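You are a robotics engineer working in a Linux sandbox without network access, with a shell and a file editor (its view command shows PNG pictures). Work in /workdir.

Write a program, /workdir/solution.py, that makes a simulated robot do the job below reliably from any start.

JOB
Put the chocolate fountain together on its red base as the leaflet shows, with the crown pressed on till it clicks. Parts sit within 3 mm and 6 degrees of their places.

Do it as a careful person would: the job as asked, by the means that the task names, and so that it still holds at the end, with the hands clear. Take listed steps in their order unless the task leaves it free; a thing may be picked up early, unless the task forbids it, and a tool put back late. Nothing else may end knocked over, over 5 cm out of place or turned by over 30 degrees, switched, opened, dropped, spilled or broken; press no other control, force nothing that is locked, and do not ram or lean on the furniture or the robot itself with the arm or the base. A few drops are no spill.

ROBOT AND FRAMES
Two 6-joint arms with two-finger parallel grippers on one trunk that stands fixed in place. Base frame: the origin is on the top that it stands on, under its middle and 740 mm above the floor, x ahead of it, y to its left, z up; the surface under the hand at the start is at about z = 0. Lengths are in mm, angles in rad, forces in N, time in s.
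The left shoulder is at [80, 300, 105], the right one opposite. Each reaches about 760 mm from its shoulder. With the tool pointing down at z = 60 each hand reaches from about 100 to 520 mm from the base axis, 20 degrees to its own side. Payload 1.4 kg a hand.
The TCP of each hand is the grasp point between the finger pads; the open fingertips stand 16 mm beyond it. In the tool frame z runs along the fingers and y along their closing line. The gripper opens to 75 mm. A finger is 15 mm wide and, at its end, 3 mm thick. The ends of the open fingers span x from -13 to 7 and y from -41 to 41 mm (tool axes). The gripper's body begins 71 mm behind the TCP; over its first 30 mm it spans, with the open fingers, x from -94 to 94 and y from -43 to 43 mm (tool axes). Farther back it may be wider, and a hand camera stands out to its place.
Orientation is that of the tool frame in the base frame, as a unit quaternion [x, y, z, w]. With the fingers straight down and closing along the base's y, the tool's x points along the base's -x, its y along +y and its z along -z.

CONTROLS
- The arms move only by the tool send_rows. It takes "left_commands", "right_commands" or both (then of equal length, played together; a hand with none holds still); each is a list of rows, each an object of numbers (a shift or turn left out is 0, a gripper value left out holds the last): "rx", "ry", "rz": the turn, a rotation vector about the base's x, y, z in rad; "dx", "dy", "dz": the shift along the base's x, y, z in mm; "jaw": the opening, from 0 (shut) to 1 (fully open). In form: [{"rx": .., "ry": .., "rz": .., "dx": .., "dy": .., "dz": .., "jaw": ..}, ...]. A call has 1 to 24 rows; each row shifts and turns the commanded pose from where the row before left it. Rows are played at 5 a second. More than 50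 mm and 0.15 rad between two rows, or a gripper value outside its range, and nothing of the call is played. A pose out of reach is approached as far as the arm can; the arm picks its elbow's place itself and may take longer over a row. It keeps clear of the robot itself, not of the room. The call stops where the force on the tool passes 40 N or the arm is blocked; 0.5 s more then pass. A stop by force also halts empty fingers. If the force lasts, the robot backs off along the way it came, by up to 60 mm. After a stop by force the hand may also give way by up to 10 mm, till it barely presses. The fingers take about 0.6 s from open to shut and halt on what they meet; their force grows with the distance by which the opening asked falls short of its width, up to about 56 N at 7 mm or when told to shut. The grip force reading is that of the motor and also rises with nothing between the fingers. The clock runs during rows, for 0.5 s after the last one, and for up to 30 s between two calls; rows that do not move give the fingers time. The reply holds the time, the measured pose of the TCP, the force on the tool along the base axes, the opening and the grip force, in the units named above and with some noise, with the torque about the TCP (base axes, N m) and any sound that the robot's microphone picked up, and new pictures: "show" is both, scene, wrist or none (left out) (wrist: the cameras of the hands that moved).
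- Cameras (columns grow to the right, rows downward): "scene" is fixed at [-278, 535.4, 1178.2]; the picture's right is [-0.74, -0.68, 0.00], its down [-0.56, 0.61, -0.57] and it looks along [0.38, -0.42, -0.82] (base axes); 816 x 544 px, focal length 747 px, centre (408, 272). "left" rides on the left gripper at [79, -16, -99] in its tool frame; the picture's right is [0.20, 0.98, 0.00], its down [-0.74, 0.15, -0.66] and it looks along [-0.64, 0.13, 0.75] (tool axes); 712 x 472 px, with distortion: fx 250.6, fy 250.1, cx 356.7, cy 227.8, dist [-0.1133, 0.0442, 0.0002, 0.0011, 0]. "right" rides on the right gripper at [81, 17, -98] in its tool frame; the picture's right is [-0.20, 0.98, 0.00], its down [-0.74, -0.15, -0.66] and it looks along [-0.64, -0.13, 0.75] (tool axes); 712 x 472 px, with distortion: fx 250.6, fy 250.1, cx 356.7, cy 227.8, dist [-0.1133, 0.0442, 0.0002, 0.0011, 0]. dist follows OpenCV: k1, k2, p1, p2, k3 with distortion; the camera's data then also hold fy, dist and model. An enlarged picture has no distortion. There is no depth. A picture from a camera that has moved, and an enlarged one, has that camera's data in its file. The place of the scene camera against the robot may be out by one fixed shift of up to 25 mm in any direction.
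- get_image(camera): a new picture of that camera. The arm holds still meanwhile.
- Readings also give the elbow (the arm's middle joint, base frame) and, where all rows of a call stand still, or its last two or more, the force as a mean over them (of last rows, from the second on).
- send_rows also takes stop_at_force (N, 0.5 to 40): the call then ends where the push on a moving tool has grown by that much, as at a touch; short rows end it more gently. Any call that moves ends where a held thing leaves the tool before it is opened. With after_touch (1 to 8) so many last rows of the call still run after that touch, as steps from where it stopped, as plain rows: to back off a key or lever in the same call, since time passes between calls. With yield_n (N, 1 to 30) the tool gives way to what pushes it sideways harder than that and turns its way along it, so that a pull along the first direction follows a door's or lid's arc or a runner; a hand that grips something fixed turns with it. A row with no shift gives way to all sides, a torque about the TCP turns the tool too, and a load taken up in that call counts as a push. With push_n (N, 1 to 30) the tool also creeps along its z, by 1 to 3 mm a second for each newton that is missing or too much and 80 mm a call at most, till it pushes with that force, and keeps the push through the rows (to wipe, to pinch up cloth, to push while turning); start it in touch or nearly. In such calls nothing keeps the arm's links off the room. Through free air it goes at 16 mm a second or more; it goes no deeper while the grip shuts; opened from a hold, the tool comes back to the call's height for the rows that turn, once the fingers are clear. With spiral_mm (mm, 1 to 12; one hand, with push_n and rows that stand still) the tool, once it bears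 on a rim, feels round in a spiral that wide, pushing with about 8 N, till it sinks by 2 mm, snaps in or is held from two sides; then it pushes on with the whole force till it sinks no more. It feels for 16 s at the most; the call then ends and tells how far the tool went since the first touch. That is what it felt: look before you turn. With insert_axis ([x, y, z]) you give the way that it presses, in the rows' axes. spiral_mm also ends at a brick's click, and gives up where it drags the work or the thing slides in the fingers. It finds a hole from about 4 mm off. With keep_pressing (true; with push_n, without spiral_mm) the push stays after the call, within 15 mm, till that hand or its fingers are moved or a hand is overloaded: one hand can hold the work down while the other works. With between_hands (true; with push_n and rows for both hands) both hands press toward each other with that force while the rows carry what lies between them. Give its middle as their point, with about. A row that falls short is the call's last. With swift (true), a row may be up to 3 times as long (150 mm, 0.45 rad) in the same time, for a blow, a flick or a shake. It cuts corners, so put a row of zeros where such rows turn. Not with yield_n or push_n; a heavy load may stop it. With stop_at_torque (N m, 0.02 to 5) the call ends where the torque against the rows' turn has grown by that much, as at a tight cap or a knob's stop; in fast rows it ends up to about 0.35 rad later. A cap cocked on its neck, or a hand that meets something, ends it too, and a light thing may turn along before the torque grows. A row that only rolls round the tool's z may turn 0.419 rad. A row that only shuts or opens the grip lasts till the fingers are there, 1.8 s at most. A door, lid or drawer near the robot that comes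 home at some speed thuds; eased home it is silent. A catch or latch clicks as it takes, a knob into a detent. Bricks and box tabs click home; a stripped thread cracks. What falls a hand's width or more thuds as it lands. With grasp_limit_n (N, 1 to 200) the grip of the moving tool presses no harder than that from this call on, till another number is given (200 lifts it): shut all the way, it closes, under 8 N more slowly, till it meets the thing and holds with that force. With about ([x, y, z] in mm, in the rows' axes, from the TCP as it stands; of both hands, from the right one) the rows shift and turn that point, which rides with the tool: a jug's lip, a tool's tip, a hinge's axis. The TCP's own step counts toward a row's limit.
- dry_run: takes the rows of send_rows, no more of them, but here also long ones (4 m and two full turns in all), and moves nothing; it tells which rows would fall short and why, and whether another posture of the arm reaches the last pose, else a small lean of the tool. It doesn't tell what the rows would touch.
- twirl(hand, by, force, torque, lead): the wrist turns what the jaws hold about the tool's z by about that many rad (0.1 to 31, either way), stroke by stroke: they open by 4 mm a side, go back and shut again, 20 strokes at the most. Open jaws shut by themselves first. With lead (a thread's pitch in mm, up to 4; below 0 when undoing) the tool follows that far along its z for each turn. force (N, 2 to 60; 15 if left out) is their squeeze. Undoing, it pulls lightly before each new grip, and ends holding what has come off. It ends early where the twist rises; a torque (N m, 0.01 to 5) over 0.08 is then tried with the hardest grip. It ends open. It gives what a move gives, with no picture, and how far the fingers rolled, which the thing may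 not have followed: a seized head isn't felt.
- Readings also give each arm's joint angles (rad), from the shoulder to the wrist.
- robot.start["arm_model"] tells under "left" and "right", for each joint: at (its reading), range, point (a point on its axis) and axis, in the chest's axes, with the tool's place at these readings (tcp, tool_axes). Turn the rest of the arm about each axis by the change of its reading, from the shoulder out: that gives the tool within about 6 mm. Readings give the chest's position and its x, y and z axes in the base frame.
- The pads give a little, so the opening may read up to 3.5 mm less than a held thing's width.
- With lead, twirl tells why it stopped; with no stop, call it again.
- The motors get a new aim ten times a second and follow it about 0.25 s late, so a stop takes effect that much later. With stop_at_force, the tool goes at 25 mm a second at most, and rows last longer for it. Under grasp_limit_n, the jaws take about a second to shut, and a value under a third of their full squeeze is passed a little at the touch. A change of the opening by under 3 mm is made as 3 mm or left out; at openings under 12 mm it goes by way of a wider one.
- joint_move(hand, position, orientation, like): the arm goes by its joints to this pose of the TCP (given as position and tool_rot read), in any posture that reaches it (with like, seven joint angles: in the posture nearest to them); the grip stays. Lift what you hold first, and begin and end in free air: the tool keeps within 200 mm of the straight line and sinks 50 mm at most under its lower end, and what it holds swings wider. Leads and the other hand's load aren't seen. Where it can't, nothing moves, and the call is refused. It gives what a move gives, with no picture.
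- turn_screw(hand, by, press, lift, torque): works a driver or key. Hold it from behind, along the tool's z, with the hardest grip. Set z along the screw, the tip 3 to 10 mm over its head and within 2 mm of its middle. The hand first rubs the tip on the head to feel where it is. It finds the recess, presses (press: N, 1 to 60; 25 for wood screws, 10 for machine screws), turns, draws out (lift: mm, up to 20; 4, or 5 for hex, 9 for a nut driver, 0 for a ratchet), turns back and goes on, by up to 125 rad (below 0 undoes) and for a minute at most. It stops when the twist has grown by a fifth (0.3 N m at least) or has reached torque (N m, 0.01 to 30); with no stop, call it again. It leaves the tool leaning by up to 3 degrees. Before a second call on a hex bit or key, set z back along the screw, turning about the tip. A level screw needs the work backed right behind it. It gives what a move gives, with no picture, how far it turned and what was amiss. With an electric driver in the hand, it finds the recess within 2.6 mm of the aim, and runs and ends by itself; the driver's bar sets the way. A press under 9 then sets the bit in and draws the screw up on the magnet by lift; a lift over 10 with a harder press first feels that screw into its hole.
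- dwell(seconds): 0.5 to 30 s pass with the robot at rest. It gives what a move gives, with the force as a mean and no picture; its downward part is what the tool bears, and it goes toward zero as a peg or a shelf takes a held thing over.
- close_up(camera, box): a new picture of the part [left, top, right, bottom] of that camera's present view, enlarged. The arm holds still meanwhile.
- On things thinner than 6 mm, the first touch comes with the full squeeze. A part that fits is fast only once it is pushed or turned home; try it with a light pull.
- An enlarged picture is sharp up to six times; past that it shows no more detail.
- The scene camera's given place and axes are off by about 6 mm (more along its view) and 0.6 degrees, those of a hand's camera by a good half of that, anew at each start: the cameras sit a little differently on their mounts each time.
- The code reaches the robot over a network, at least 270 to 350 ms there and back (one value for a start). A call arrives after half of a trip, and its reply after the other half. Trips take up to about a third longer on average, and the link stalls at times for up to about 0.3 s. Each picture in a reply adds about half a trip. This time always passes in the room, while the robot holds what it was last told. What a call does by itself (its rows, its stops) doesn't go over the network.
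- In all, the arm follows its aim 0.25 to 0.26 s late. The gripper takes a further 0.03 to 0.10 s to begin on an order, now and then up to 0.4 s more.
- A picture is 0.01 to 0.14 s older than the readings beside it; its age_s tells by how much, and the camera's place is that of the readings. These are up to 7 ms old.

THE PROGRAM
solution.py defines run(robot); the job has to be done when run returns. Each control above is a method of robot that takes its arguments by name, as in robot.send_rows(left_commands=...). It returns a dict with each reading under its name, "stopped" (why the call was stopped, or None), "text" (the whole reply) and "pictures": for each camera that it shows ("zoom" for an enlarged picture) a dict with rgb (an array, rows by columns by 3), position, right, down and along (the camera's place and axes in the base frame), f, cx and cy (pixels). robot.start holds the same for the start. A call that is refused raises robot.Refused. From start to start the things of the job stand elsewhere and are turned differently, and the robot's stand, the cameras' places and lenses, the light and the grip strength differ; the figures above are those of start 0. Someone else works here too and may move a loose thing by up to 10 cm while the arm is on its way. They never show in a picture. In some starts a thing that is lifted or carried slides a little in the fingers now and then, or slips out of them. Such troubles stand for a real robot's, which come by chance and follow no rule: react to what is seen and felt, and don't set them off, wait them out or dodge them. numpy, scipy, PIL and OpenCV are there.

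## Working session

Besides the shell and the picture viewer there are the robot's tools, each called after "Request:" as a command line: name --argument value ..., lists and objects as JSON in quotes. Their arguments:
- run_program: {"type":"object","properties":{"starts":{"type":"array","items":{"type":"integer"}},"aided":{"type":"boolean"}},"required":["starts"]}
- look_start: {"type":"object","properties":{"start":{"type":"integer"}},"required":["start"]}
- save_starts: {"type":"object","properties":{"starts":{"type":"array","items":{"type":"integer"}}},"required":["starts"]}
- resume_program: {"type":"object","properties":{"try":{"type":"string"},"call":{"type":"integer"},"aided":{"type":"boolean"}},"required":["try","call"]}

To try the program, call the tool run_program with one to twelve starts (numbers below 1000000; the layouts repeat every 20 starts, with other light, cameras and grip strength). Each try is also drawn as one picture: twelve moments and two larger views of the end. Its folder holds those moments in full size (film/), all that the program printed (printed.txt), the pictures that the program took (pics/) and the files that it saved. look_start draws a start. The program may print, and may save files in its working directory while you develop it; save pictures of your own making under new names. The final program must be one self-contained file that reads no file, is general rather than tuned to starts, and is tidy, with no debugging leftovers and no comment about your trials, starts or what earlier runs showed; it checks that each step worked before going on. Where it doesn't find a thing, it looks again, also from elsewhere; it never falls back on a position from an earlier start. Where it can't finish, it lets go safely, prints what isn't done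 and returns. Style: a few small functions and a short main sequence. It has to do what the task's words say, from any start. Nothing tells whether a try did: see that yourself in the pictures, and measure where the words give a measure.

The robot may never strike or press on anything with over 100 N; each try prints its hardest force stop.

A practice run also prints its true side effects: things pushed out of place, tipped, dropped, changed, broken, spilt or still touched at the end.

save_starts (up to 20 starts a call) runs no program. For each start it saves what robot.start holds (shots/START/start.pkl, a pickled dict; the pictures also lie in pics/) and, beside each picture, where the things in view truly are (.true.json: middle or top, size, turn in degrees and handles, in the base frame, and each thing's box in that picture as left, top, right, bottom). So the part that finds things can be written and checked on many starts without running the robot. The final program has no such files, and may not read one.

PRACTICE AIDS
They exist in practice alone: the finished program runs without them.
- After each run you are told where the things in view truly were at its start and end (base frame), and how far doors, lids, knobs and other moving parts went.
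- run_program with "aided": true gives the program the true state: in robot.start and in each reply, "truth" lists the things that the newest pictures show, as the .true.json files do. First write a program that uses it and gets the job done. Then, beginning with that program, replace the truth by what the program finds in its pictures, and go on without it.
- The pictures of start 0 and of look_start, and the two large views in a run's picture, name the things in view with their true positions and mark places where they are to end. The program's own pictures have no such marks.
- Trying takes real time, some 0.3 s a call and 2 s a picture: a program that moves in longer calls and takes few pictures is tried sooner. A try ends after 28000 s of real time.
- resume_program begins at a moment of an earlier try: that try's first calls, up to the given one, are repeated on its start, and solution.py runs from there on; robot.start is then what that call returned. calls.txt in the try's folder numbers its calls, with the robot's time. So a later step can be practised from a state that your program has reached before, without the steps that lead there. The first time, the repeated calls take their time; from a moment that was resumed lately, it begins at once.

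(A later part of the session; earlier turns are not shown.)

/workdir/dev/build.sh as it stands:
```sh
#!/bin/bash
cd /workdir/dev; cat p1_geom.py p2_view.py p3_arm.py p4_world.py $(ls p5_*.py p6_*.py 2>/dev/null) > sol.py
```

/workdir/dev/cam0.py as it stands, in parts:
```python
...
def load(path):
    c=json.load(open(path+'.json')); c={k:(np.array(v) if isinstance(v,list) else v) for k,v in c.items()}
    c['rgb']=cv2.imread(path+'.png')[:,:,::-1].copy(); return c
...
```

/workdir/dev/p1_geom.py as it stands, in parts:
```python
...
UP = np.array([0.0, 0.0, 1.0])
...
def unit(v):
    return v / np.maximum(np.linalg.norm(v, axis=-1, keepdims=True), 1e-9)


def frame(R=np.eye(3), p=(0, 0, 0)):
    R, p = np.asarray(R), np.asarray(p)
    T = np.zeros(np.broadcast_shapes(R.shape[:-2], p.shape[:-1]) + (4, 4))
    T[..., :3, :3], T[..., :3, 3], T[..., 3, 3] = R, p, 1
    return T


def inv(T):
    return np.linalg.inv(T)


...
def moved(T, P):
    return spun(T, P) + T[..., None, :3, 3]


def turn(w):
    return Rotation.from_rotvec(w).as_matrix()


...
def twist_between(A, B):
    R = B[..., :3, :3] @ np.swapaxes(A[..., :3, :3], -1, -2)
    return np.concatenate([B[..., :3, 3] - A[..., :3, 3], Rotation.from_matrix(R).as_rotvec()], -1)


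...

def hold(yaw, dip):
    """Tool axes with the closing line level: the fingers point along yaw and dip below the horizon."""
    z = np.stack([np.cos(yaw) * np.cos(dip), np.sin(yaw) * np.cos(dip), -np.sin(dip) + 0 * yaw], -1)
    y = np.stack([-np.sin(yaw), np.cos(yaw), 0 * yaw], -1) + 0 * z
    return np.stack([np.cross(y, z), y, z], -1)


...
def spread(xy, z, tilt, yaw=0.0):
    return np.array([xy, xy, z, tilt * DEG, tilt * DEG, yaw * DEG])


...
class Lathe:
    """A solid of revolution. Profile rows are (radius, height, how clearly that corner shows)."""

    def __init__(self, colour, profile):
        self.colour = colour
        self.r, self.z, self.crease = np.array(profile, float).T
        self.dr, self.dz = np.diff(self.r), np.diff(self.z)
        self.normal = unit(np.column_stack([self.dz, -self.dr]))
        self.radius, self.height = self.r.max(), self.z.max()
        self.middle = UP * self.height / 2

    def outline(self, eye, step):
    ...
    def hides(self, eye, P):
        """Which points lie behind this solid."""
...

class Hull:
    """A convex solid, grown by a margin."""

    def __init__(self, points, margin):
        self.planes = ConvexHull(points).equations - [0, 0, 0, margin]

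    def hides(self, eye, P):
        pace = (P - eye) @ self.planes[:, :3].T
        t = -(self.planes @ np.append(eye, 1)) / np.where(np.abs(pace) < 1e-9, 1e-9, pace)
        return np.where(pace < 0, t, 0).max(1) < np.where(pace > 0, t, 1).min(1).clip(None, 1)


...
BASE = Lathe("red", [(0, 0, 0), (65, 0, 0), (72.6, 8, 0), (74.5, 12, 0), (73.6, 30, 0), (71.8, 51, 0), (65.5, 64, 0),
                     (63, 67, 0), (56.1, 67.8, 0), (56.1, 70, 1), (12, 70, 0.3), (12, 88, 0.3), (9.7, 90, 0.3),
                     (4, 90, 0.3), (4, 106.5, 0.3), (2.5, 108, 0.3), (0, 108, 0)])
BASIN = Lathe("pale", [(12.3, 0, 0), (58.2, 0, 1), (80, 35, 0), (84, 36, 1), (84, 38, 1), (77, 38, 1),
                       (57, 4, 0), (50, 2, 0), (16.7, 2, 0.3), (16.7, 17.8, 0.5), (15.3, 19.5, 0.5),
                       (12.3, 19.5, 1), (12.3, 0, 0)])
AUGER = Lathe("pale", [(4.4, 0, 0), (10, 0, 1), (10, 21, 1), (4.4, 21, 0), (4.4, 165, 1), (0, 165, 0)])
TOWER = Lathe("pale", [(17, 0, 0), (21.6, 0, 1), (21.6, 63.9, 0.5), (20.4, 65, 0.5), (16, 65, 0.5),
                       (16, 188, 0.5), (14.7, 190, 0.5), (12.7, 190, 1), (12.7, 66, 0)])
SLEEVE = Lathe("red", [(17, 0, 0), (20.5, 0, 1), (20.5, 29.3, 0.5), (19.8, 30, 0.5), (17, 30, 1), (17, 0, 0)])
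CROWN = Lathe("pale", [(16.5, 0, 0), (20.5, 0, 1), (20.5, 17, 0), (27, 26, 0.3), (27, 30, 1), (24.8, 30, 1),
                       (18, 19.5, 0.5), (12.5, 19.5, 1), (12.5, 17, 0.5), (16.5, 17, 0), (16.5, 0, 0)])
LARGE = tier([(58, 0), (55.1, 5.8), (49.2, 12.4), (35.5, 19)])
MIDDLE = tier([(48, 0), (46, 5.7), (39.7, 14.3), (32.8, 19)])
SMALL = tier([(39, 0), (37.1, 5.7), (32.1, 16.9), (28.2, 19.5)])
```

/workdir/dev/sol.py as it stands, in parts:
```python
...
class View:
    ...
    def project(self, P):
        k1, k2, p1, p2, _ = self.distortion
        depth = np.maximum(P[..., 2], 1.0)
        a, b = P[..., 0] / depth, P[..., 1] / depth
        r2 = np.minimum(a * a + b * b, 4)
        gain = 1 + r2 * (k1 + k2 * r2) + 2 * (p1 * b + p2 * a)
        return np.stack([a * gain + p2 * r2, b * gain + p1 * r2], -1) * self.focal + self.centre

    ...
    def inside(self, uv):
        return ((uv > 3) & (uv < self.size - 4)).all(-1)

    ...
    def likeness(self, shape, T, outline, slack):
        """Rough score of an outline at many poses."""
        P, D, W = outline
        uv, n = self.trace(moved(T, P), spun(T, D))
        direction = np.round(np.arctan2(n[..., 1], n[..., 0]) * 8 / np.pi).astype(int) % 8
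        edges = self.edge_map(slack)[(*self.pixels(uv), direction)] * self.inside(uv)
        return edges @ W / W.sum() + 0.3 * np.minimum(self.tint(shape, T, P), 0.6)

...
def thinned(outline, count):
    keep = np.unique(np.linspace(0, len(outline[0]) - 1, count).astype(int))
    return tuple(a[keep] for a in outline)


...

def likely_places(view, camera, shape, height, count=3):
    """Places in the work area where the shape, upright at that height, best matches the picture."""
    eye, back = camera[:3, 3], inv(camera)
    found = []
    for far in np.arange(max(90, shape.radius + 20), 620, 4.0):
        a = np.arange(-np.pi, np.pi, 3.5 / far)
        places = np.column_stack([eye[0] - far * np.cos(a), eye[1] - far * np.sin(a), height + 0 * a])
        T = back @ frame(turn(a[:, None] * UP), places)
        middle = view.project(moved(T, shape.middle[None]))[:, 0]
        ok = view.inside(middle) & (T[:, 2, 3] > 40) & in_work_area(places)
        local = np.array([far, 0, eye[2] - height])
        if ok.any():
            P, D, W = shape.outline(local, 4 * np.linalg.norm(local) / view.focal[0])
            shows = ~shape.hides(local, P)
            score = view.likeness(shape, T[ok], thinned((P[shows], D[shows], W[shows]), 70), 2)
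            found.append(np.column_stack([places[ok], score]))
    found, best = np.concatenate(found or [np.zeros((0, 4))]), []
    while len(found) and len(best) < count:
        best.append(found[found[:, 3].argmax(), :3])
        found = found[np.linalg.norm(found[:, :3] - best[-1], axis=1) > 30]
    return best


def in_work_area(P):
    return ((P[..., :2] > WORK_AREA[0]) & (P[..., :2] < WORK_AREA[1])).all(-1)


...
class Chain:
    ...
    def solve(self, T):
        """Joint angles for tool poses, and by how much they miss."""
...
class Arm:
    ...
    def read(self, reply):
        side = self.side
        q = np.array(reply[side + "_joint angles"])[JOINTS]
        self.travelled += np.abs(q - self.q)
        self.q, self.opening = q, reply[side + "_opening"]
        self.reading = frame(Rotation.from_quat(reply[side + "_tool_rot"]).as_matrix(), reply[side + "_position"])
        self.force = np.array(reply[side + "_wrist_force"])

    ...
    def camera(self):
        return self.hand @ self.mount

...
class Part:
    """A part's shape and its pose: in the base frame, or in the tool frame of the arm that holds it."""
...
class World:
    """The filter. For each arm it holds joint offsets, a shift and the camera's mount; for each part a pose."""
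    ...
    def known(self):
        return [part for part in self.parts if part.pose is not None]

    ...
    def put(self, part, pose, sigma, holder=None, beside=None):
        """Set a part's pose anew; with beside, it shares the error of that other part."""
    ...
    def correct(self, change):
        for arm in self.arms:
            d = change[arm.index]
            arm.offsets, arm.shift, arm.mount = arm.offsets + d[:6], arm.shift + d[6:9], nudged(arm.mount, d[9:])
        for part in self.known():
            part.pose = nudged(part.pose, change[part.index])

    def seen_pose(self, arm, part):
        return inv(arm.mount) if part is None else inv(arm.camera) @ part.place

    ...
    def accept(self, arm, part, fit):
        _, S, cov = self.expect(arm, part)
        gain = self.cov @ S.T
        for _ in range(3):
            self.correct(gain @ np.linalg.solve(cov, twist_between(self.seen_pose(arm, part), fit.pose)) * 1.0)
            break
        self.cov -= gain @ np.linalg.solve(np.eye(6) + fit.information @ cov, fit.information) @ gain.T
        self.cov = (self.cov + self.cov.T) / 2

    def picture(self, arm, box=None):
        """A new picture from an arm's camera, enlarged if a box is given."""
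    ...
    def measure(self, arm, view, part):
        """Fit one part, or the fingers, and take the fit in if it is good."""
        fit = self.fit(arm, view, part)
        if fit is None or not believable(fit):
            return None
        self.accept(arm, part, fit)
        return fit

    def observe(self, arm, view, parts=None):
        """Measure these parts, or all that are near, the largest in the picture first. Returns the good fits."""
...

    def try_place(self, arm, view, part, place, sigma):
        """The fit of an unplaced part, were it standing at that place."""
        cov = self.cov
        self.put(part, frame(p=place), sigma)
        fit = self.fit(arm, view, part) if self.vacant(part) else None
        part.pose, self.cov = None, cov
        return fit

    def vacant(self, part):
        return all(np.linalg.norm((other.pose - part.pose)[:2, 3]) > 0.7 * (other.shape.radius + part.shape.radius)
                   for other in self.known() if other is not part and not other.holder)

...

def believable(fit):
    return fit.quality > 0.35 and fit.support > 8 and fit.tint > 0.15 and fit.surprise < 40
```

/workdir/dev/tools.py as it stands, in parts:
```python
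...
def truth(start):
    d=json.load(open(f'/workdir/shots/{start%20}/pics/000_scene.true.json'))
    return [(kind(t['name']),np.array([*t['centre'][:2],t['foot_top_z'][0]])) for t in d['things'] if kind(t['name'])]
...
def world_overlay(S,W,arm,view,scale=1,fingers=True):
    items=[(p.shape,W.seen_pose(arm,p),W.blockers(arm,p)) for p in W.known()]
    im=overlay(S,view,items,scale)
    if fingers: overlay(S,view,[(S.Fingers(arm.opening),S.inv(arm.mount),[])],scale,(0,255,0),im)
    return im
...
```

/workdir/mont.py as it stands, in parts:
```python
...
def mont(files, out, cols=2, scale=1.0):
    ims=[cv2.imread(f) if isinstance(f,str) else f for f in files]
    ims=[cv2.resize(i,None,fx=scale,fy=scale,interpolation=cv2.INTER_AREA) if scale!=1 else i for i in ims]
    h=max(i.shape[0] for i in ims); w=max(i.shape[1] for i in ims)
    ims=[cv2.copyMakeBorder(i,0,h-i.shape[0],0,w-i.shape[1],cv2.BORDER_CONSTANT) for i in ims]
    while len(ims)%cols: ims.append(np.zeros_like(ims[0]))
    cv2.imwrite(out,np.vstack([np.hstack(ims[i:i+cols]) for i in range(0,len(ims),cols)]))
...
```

View /workdir/pics/dbg.png

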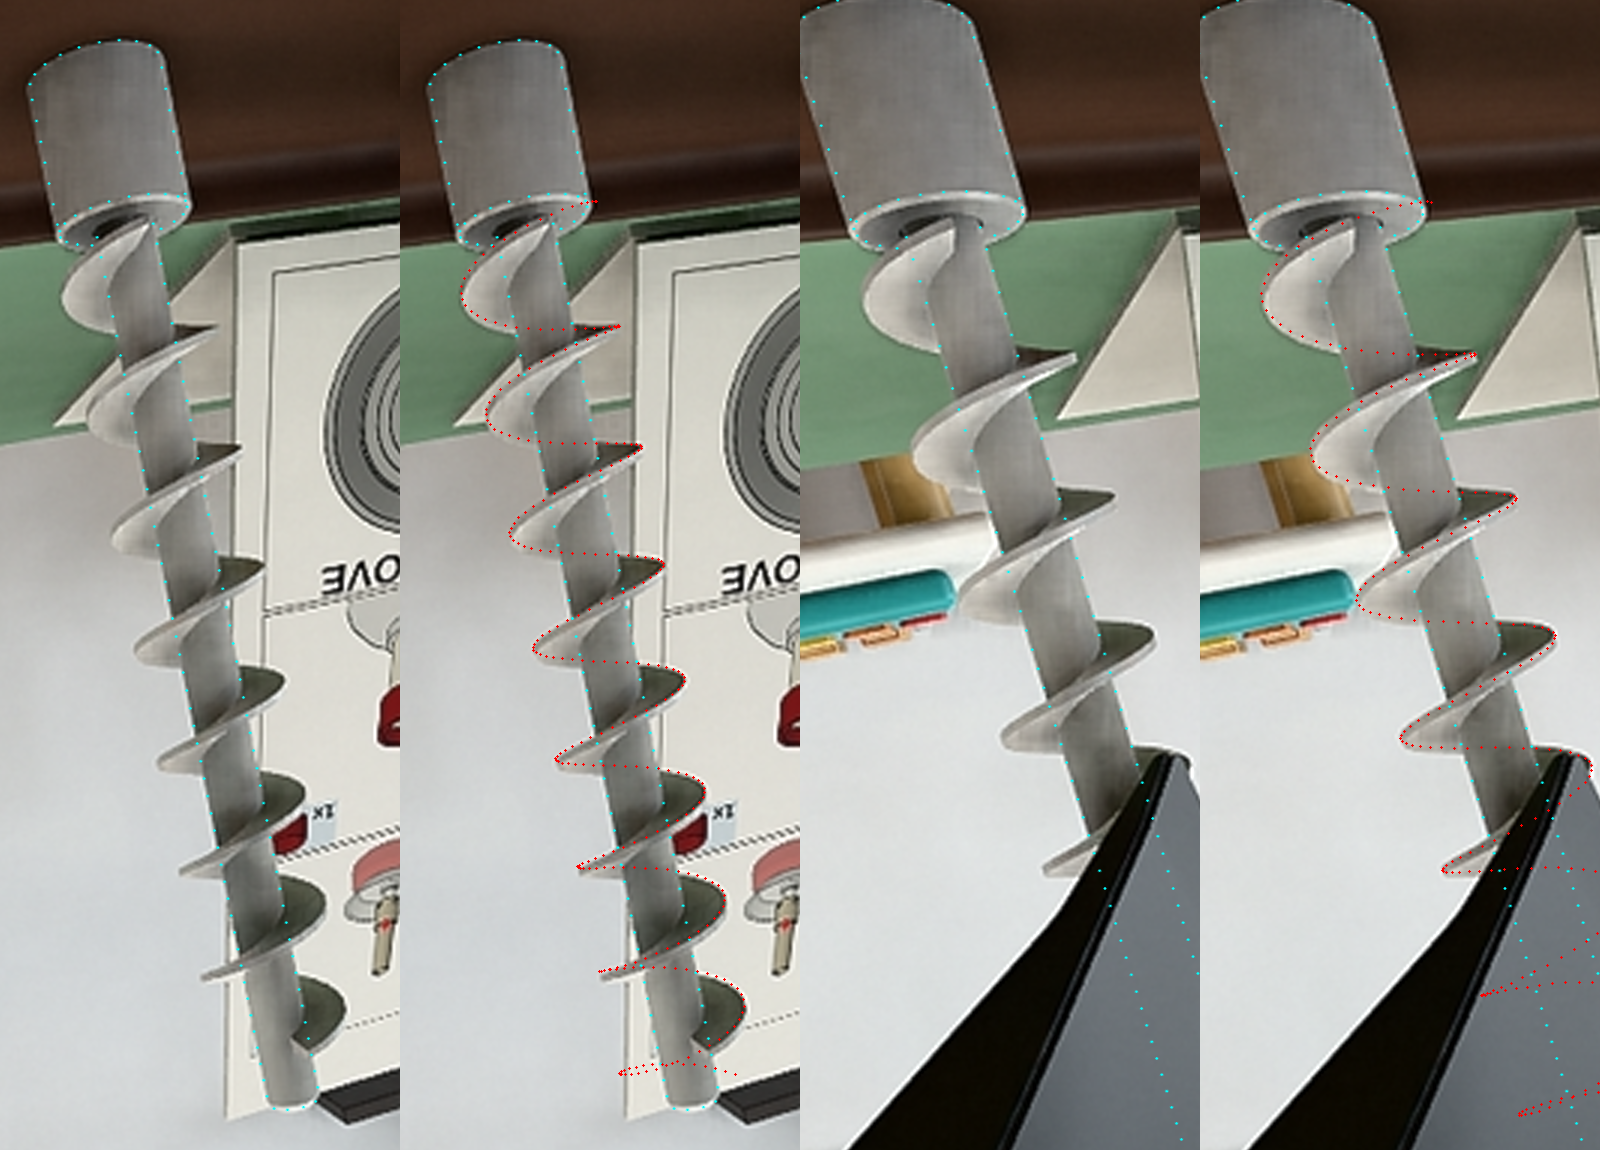

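```bash
cd /workdir/dev; python3 - <<'E'
s=open('p1_geom.py').read()
s=s.replace('''class Hull:''','''class Screw(Lathe):
    """A lathe shape with one right-handed flight round it."""
    FLIGHT, PITCH, THICK, FROM, TO = 11.5, 18.3, 1.4, 26.0, 154.0
    turns, loose_yaw = np.arange(8) * np.pi / 4, 20.0

    def outline(self, eye, step):
        count = int((self.TO - self.FROM) / self.PITCH * 2 * np.pi * self.FLIGHT / step / 1.3)
        z = np.linspace(self.FROM, self.TO, count)
        a, rise = 2 * np.pi * (z - self.FROM) / self.PITCH, self.PITCH / (2 * np.pi * self.FLIGHT)
        out, along = np.column_stack([np.cos(a), np.sin(a), 0 * a]), np.column_stack([-np.sin(a), np.cos(a), rise + 0 * a])
        P = self.FLIGHT * out + z[:, None] * UP
        P[:, 2] -= self.THICK / 2 * np.sign(((eye - P) * out).sum(1) * ((eye - P) * np.cross(out, along)).sum(1))
        broadside = np.linalg.norm(np.cross(unit(eye - P), unit(along)), axis=1)
        core = super().outline(eye, step)
        weight = core[2] * np.where((core[0][:, 2] > self.FROM) & (core[0][:, 2] < self.TO), 0.4, 1)
        return np.vstack([core[0], P]), np.vstack([core[1], unit(along)]), np.r_[weight, 0.7 * broadside ** 2]


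class Hull:''')
s=s.replace('''    def __init__(self, colour, profile):
        self.colour = colour''','''    turns, loose_yaw = [0.0], 0.1

    def __init__(self, colour, profile):
        self.colour = colour''').replace('''corner shows)."""

    turns''','''corner shows)."""
    turns''')
s=s.replace('AUGER = Lathe(','AUGER = Screw(')
open('p1_geom.py','w').write(s)
s=open('p2_view.py').read()
a=s.index('def likely_places'); b=s.index('def in_work_area')
s=s[:a]+'''def likely_places(view, camera, shape, height, count=4):
    """Poses in the work area at which the shape, upright at that height, best matches the picture."""
    eye, back = camera[:3, 3], inv(camera)
    poses, scores = [np.zeros((0, 4, 4))], [[]]
    for far in np.arange(max(70, shape.radius + 20), 520, 4.0):
        a = np.arange(-np.pi, np.pi, 3.5 / far)
        places = np.column_stack([eye[0] - far * np.cos(a), eye[1] - far * np.sin(a), height + 0 * a])
        middle = moved(back, places + shape.middle)
        ok = view.inside(view.project(middle)) & (middle[:, 2] > 40) & in_work_area(places)
        for yaw in shape.turns[::2] if ok.any() else []:
            local = np.array([far * np.cos(yaw), -far * np.sin(yaw), eye[2] - height])
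            P, D, W = shape.outline(local, 4 * np.linalg.norm(local) / view.focal[0])
            shows = ~shape.hides(local, P)
            poses.append(frame(turn((a[ok, None] + yaw) * UP), places[ok]))
            scores.append(view.likeness(shape, back @ poses[-1], thinned((P[shows], D[shows], W[shows]), 70), 2))
    poses, best = np.concatenate(poses)[np.argsort(-np.concatenate(scores))], []
    while len(poses) and len(best) < count:
        best.append(poses[0])
        poses = poses[np.linalg.norm(poses[:, :3, 3] - poses[0, :3, 3], axis=1) > 30]
    return best


'''+s[b:]
open('p2_view.py','w').write(s)
s=open('p4_world.py').read()
a=s.index('    def try_place'); b=s.index('def believable')
s=s[:a]+'''    def vacant(self, part, pose):
        return all(np.linalg.norm((other.pose - pose)[:2, 3]) > 0.7 * (other.shape.radius + part.shape.radius)
                   for other in self.known() if other is not part and not other.holder)

    def try_place(self, arm, view, part, pose):
        """The fit of an unplaced part, were it standing about there."""
        cov = self.cov
        self.put(part, pose, self.standing(arm, part))
        fit = self.fit(arm, view, part)
        part.pose, self.cov = None, cov
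        return fit

    def standing(self, arm, part):
        """The doubt of a pose that was found by search with this arm."""
        return spread(6 + 500 * np.sqrt(np.diag(self.cov)[arm.index[3]]), 0.3, 0.1, part.shape.loose_yaw)

    def discover(self, arm, view, parts):
        """Search a picture for parts whose place is unknown; the best matches are taken first."""
        offers = []
        for part in {part.shape: part for part in parts}.values():
            for pose in likely_places(view, arm.camera, part.shape, part.floor):
                fit = self.vacant(part, pose) and self.try_place(arm, view, part, pose)
                if fit and believable(fit) and fit.quality > 0.4 and fit.share > 0.6:
                    offers.append((fit.quality, part.shape, upright(arm.camera @ fit.pose, part.floor)))
        for _, shape, pose in sorted(offers, key=lambda offer: -offer[0]):
            part = next((part for part in parts if part.shape is shape and part.pose is None), None)
            if part and self.vacant(part, pose):
                self.put(part, pose, self.standing(arm, part))
                if not self.measure(arm, view, part):
                    part.pose = None


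'''+s[b:]
s=s.replace('''        gain = self.cov @ S.T
        for _ in range(3):
            self.correct(gain @ np.linalg.solve(cov, twist_between(self.seen_pose(arm, part), fit.pose)) * 1.0)
            break
''','''        gain = self.cov @ S.T
        self.correct(gain @ np.linalg.solve(cov, twist_between(self.seen_pose(arm, part), fit.pose)))
''')
open('p4_world.py','w').write(s)
s=open('p1_geom.py').read()
s=s.replace('''def hold(''','''def upright(T, height):
    """The pose T stood up straight at that height, with its turn about the vertical kept."""
    return frame(turn(np.arctan2(T[1, 0], T[0, 0]) * UP), [T[0, 3], T[1, 3], height])


def hold(''')
open('p1_geom.py','w').write(s)
E
bash build.sh
cat > t_survey.py <<'E'
from tools import *
import sol as S
from sol import *
class Fake:
    def __init__(s,start): s.start=start; s.next=None
    def get_image(s,camera): return s.next
    def close_up(s,camera,box): return s.next
def make_parts():
    return [Part('base',BASE,0.0),Part('basin',BASIN),Part('auger',AUGER),Part('tower',TOWER),Part('large',LARGE),Part('sleeve',SLEEVE),Part('middle',MIDDLE),Part('sleeve',SLEEVE),Part('small',SMALL),Part('crown',CROWN)]
def desc(f): return 'None' if not f else f'q{f.quality:.2f} sup{getattr(f,"support",0):.0f} tint{getattr(f,"tint",0):.2f} sur{getattr(f,"surprise",0):.1f} sh{f.share:.2f}'
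def test(st):
    start,log=pickle.load(open(glob.glob(f'/workdir/runs/00[78]_start{st}/log.pkl')[0],'rb'))
    R=Fake(start); parts=make_parts(); W=World(R,parts); tr=truth(st); ims=[]
    tp=W.try_place
    def try_place(arm,view,part,pose):
        f=tp(arm,view,part,pose)
        if f and f.quality>0:
            p=(arm.camera@f.pose)[:3,3]; n,x=min(tr,key=lambda t:np.linalg.norm(t[1]-p)); d=np.linalg.norm(x-p)
            stats.append((part.name,n if d<45 else '-',f.quality,f.tint,f.share,f.support,st))
        return f
    W.try_place=try_place
    for a,arm in enumerate(W.arms):
        l=log[4*a:4*a+4]
        arm.read(l[0][1])
        R.next=l[1][1]; v=W.picture(arm,[0,0,1,1]); t=time.time(); f=W.measure(arm,v,None)
        for k in (0,2,3):
            arm.read(l[k][1]); R.next=l[k][1]; v=W.picture(arm); t=time.time()
            fits=W.observe(arm,v) if W.known() else {}
            W.discover(arm,v,[p for p in parts if p.pose is None])
            ims.append(world_overlay(S,W,arm,v))
    print(st,'missing',[p.name for p in parts if p.pose is None],{p.name:round(float(np.linalg.norm(min(((p.pose[:3,3]-x) for n,x in tr if n==p.name),key=np.linalg.norm)))) for p in W.known()})
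    mont(ims,f'/workdir/pics/sv{st}.png',3,0.9)
stats=[]
for st in sys.argv[1:]: test(int(st))
for n in ('base','basin','auger','tower','large','middle','small','sleeve','crown'):
    print(n,'true',[(round(s[2],2),round(float(s[3]),1),round(s[4],1)) for s in stats if s[0]==n and s[1]==n].__repr__().replace('np.float64',''))
    print('   false',sorted([(round(float(s[2]),2),round(float(s[3]),1),round(float(s[4]),1),s[1],s[6]) for s in stats if s[0]==n and s[1]!=n])[-4:])
E
(python3 t_survey.py 40 42 45 20 > /tmp/a.txt &  python3 t_survey.py 22 25 26 29 33 > /tmp/b.txt; wait); cat /tmp/a.txt /tmp/b.txt | tr -d "()'" 
```

```text
40 missing [auger, large, middle, sleeve] {base: 3, basin: 3, tower: 7, sleeve: 8, small: 6, crown: 6}
42 missing [auger, large, middle, small, crown] {base: 3, basin: 6, tower: 4, sleeve: 2}
45 missing [auger, large, middle, sleeve] {base: 4, basin: 5, tower: 4, sleeve: 6, small: 4, crown: 3}
20 missing [auger, large, middle, crown] {base: 4, basin: 7, tower: 5, sleeve: 6, small: 9}
base true [0.5, 0.4, 0.8, 0.57, 0.1, 0.8, 0.48, 0.2, 1.0, 0.62, 0.1, 0.8, 0.54, 0.2, 1.0, 0.51, 0.2, 1.0, 0.5, 0.2, 1.0]
   false [0.17, 0.2, 1.0, -, 20, 0.18, 0.0, 0.7, middle, 40, 0.18, 0.1, 0.8, -, 40, 0.19, 0.0, 1.0, basin, 45]
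basin true [0.61, 0.8, 0.7, 0.48, 0.8, 1.0, 0.57, 0.9, 1.0, 0.53, 0.8, 0.6]
   false [0.15, 0.9, 1.0, -, 20, 0.15, 0.9, 1.0, -, 45, 0.16, 0.9, 1.0, -, 45, 0.34, 0.8, 0.8, -, 42]
auger true [0.31, 1.0, 1.0, 0.23, 1.0, 1.0, 0.32, 1.0, 1.0, 0.35, 1.0, 1.0, 0.21, 1.0, 1.0, 0.27, 0.6, 0.8, 0.3, 0.6, 1.0, 0.29, 0.5, 1.0, 0.19, 0.6, 1.0, 0.26, 0.9, 1.0, 0.29, 1.0, 1.0, 0.29, 1.0, 1.0, 0.23, 1.0, 1.0, 0.19, 1.0, 1.0, 0.37, 0.9, 1.0, 0.32, 0.9, 1.0, 0.25, 1.0, 0.9, 0.26, 1.0, 1.0, 0.25, 1.0, 1.0, 0.27, 1.0, 1.0, 0.29, 1.0, 1.0, 0.21, 1.0, 1.0, 0.32, 0.9, 0.7, 0.32, 0.9, 1.0, 0.28, 1.0, 1.0, 0.31, 1.0, 1.0, 0.23, 1.0, 1.0, 0.35, 0.9, 1.0, 0.34, 0.9, 0.5, 0.23, 1.0, 0.6]
   false [0.19, 0.9, 0.9, -, 45, 0.19, 0.9, 1.0, -, 20, 0.21, 0.9, 1.0, -, 40, 0.31, 0.9, 0.4, -, 40]
tower true [0.14, 0.4, 0.5, 0.49, 1.0, 0.5, 0.49, 1.0, 0.5, 0.48, 1.0, 0.8, 0.48, 1.0, 0.8, 0.48, 1.0, 0.8, 0.57, 1.0, 1.0, 0.57, 1.0, 1.0, 0.56, 1.0, 1.0, 0.54, 1.0, 1.0, 0.66, 1.0, 0.8, 0.65, 1.0, 0.8, 0.46, 1.0, 0.5, 0.47, 1.0, 0.5, 0.55, 1.0, 1.0, 0.55, 1.0, 1.0, 0.53, 1.0, 1.0, 0.54, 1.0, 1.0]
   false [0.23, 1.0, 0.8, -, 20, 0.24, 0.3, 0.6, -, 40, 0.29, 0.9, 0.7, -, 40, 0.33, 1.0, 0.5, -, 40]
large true [0.27, 0.6, 1.0, 0.19, 0.6, 1.0, 0.19, 0.6, 1.0, 0.27, 0.7, 0.6, 0.27, 0.7, 0.6, 0.29, 0.7, 1.0, 0.38, 1.0, 0.8, 0.36, 1.0, 0.8, 0.31, 0.5, 0.7, 0.28, 0.7, 1.0]
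   false [0.28, 1.0, 0.7, -, 40, 0.29, 0.4, 1.0, small, 45, 0.29, 0.9, 0.7, basin, 20, 0.3, 0.5, 0.8, middle, 40]
middle true [0.33, 0.9, 1.0, 0.38, 0.6, 0.9, 0.36, 0.5, 0.9, 0.23, 0.6, 1.0, 0.24, 0.6, 1.0, 0.23, 0.8, 1.0, 0.33, 0.8, 0.7, 0.31, 0.8, 1.0, 0.34, 0.9, 1.0]
   false [0.3, 0.0, 1.0, sleeve, 20, 0.3, 0.0, 1.0, sleeve, 20, 0.3, 0.6, 1.0, small, 40, 0.31, 0.5, 0.7, large, 45]
small true [0.45, 0.7, 1.0, 0.44, 0.7, 1.0, 0.23, 0.7, 1.0, 0.42, 0.7, 1.0, 0.44, 0.5, 0.9]
   false [0.19, 1.0, 1.0, -, 45, 0.2, 0.9, 0.7, large, 42, 0.21, 0.6, 1.0, large, 42, 0.21, 0.7, 1.0, middle, 42]
sleeve true [0.36, 1.0, 1.0, 0.35, 1.0, 1.0, 0.45, 1.0, 1.0, 0.37, 1.0, 1.0, 0.41, 1.0, 0.9, 0.16, 1.0, 1.0, 0.3, 1.0, 0.5, 0.43, 1.0, 1.0, 0.42, 1.0, 1.0, 0.42, 1.0, 1.0, 0.41, 1.0, 1.0, 0.39, 1.0, 1.0, 0.39, 1.0, 1.0, 0.32, 1.0, 1.0, 0.34, 1.0, 1.0, 0.43, 1.0, 0.6, 0.42, 1.0, 0.6, 0.45, 1.0, 0.6, 0.55, 1.0, 1.0, 0.57, 1.0, 1.0, 0.56, 1.0, 1.0]
   false [0.33, 0.1, 1.0, small, 40, 0.33, 0.1, 1.0, small, 45, 0.33, 0.3, 0.5, -, 45, 0.35, 0.4, 0.8, large, 45]
crown true [0.52, 0.8, 1.0, 0.51, 0.8, 1.0, 0.31, 0.9, 1.0, 0.26, 0.9, 1.0, 0.49, 0.7, 1.0, 0.49, 0.7, 1.0]
   false [0.19, 0.9, 1.0, middle, 20, 0.19, 1.0, 1.0, -, 20, 0.2, 0.0, 1.0, -, 20, 0.21, 0.9, 1.0, -, 20]
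22 missing [base, auger, large, middle, crown] {basin: 4, tower: 2, sleeve: 3, small: 5}
25 missing [basin, auger, large] {base: 3, tower: 1, sleeve: 3, middle: 1, small: 4, crown: 3}
26 missing [auger, tower, large, middle, sleeve, crown] {base: 7, basin: 10, sleeve: 33, small: 13}
29 missing [auger, large, middle, crown] {base: 10, basin: 14, tower: 9, sleeve: 6, small: 16}
33 missing [base, auger, large, crown] {basin: 8, tower: 6, sleeve: 5, middle: 5, small: 7}
base true [0.52, 0.0, 0.6, 0.39, 0.2, 1.0, 0.56, 0.0, 0.8, 0.48, 0.3, 1.0, 0.48, 0.3, 1.0, 0.55, 0.3, 1.0, 0.56, 0.2, 1.0, 0.56, 0.2, 1.0, 0.55, 0.0, 0.7, 0.38, 0.2, 1.0]
   false [0.17, 0.2, 1.0, -, 29, 0.18, 0.0, 1.0, -, 25, 0.18, 0.0, 1.0, -, 33, 0.18, 0.5, 0.8, -, 22]
basin true [0.52, 0.8, 0.7, 0.62, 0.8, 0.6, 0.58, 0.8, 0.7, 0.5, 0.9, 0.8, 0.51, 0.9, 0.8, 0.49, 0.9, 0.8, 0.5, 0.9, 0.8]
   false [0.14, 1.0, 1.0, -, 26, 0.16, 0.8, 0.7, base, 25, 0.18, 0.6, 1.0, -, 26, 0.19, 0.9, 0.5, -, 25]
auger true [0.35, 0.9, 1.0, 0.21, 1.0, 1.0, 0.34, 0.9, 1.0, 0.3, 1.0, 0.5, 0.26, 1.0, 1.0, 0.32, 1.0, 1.0, 0.34, 0.9, 1.0, 0.3, 0.9, 1.0, 0.26, 1.0, 1.0, 0.23, 1.0, 0.9, 0.22, 1.0, 0.8, 0.21, 1.0, 1.0, 0.22, 1.0, 1.0, 0.26, 1.0, 1.0, 0.18, 1.0, 1.0, 0.14, 0.9, 0.4, 0.33, 1.0, 0.5, 0.33, 1.0, 1.0, 0.3, 1.0, 1.0, 0.19, 1.0, 1.0, 0.12, 1.0, 1.0, 0.31, 0.9, 1.0, 0.19, 1.0, 0.5, 0.34, 0.9, 1.0, 0.29, 0.9, 1.0, 0.33, 1.0, 0.6, 0.3, 1.0, 0.6, 0.11, 1.0, 0.8, 0.29, 1.0, 1.0, 0.29, 1.0, 1.0]
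   false [0.22, 1.0, 0.8, -, 26, 0.23, 1.0, 1.0, -, 25, 0.26, 1.0, 0.7, -, 29, 0.31, 0.9, 0.8, -, 26]
tower true [0.64, 1.0, 0.7, 0.42, 1.0, 1.0, 0.43, 1.0, 1.0, 0.41, 1.0, 1.0, 0.44, 1.0, 0.6, 0.36, 1.0, 1.0, 0.32, 1.0, 1.0, 0.36, 1.0, 1.0, 0.33, 1.0, 0.9, 0.28, 1.0, 1.0, 0.25, 1.0, 1.0, 0.3, 1.0, 1.0, 0.27, 1.0, 1.0, 0.53, 1.0, 0.2, 0.53, 1.0, 1.0, 0.51, 1.0, 1.0, 0.52, 1.0, 1.0, 0.46, 1.0, 1.0, 0.6, 1.0, 0.8]
   false [0.22, 1.0, 1.0, -, 33, 0.23, 1.0, 1.0, -, 22, 0.24, 1.0, 0.8, -, 25, 0.32, 1.0, 0.8, -, 33]
large true [0.33, 0.9, 1.0, 0.32, 0.9, 1.0, 0.35, 1.0, 1.0, 0.1, 0.7, 0.5, 0.34, 0.7, 1.0, 0.37, 0.7, 1.0]
   false [0.3, 0.0, 0.8, sleeve, 25, 0.33, 0.8, 0.8, basin, 26, 0.34, 0.3, 0.9, small, 29, 0.37, 0.4, 0.9, small, 26]
middle true [0.37, 0.7, 1.0, 0.3, 0.7, 1.0, 0.38, 0.7, 1.0, 0.43, 0.7, 1.0, 0.35, 0.9, 1.0, 0.36, 0.9, 1.0, 0.34, 0.8, 1.0, 0.52, 0.6, 1.0]
   false [0.27, 0.6, 1.0, -, 25, 0.29, 0.0, 0.7, sleeve, 22, 0.34, 0.6, 0.9, small, 26, 0.35, 0.0, 0.8, sleeve, 25]
small true [0.43, 0.7, 1.0, 0.43, 0.6, 1.0, 0.57, 0.5, 0.9, 0.51, 0.6, 1.0, 0.51, 0.6, 1.0, 0.43, 0.6, 1.0]
   false [0.14, 0.7, 1.0, -, 22, 0.14, 0.7, 1.0, -, 33, 0.14, 0.8, 1.0, -, 33, 0.16, 0.9, 1.0, -, 33]
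sleeve true [0.43, 1.0, 1.0, 0.27, 1.0, 1.0, 0.45, 1.0, 0.8, 0.43, 1.0, 0.8, 0.33, 1.0, 1.0, 0.32, 1.0, 1.0, 0.52, 1.0, 1.0, 0.53, 1.0, 1.0, 0.5, 1.0, 1.0, 0.48, 1.0, 1.0, 0.39, 1.0, 1.0, 0.42, 1.0, 1.0, 0.43, 1.0, 1.0, 0.3, 1.0, 0.8, 0.32, 1.0, 0.8, 0.54, 1.0, 1.0, 0.52, 1.0, 1.0, 0.56, 1.0, 1.0, 0.51, 1.0, 1.0, 0.41, 1.0, 1.0, 0.34, 1.0, 1.0, 0.46, 1.0, 0.9, 0.45, 1.0, 0.9, 0.46, 1.0, 0.9]
   false [0.32, 0.1, 1.0, middle, 25, 0.32, 0.2, 1.0, middle, 33, 0.33, 0.2, 1.0, small, 26, 0.71, 0.4, 0.2, small, 29]
crown true [0.35, 0.8, 1.0, 0.43, 0.9, 1.0, 0.4, 0.7, 1.0]
   false [0.2, 1.0, 0.2, tower, 29, 0.24, 0.8, 1.0, -, 22, 0.24, 0.9, 1.0, -, 26, 0.31, 1.0, 1.0, -, 26]
```

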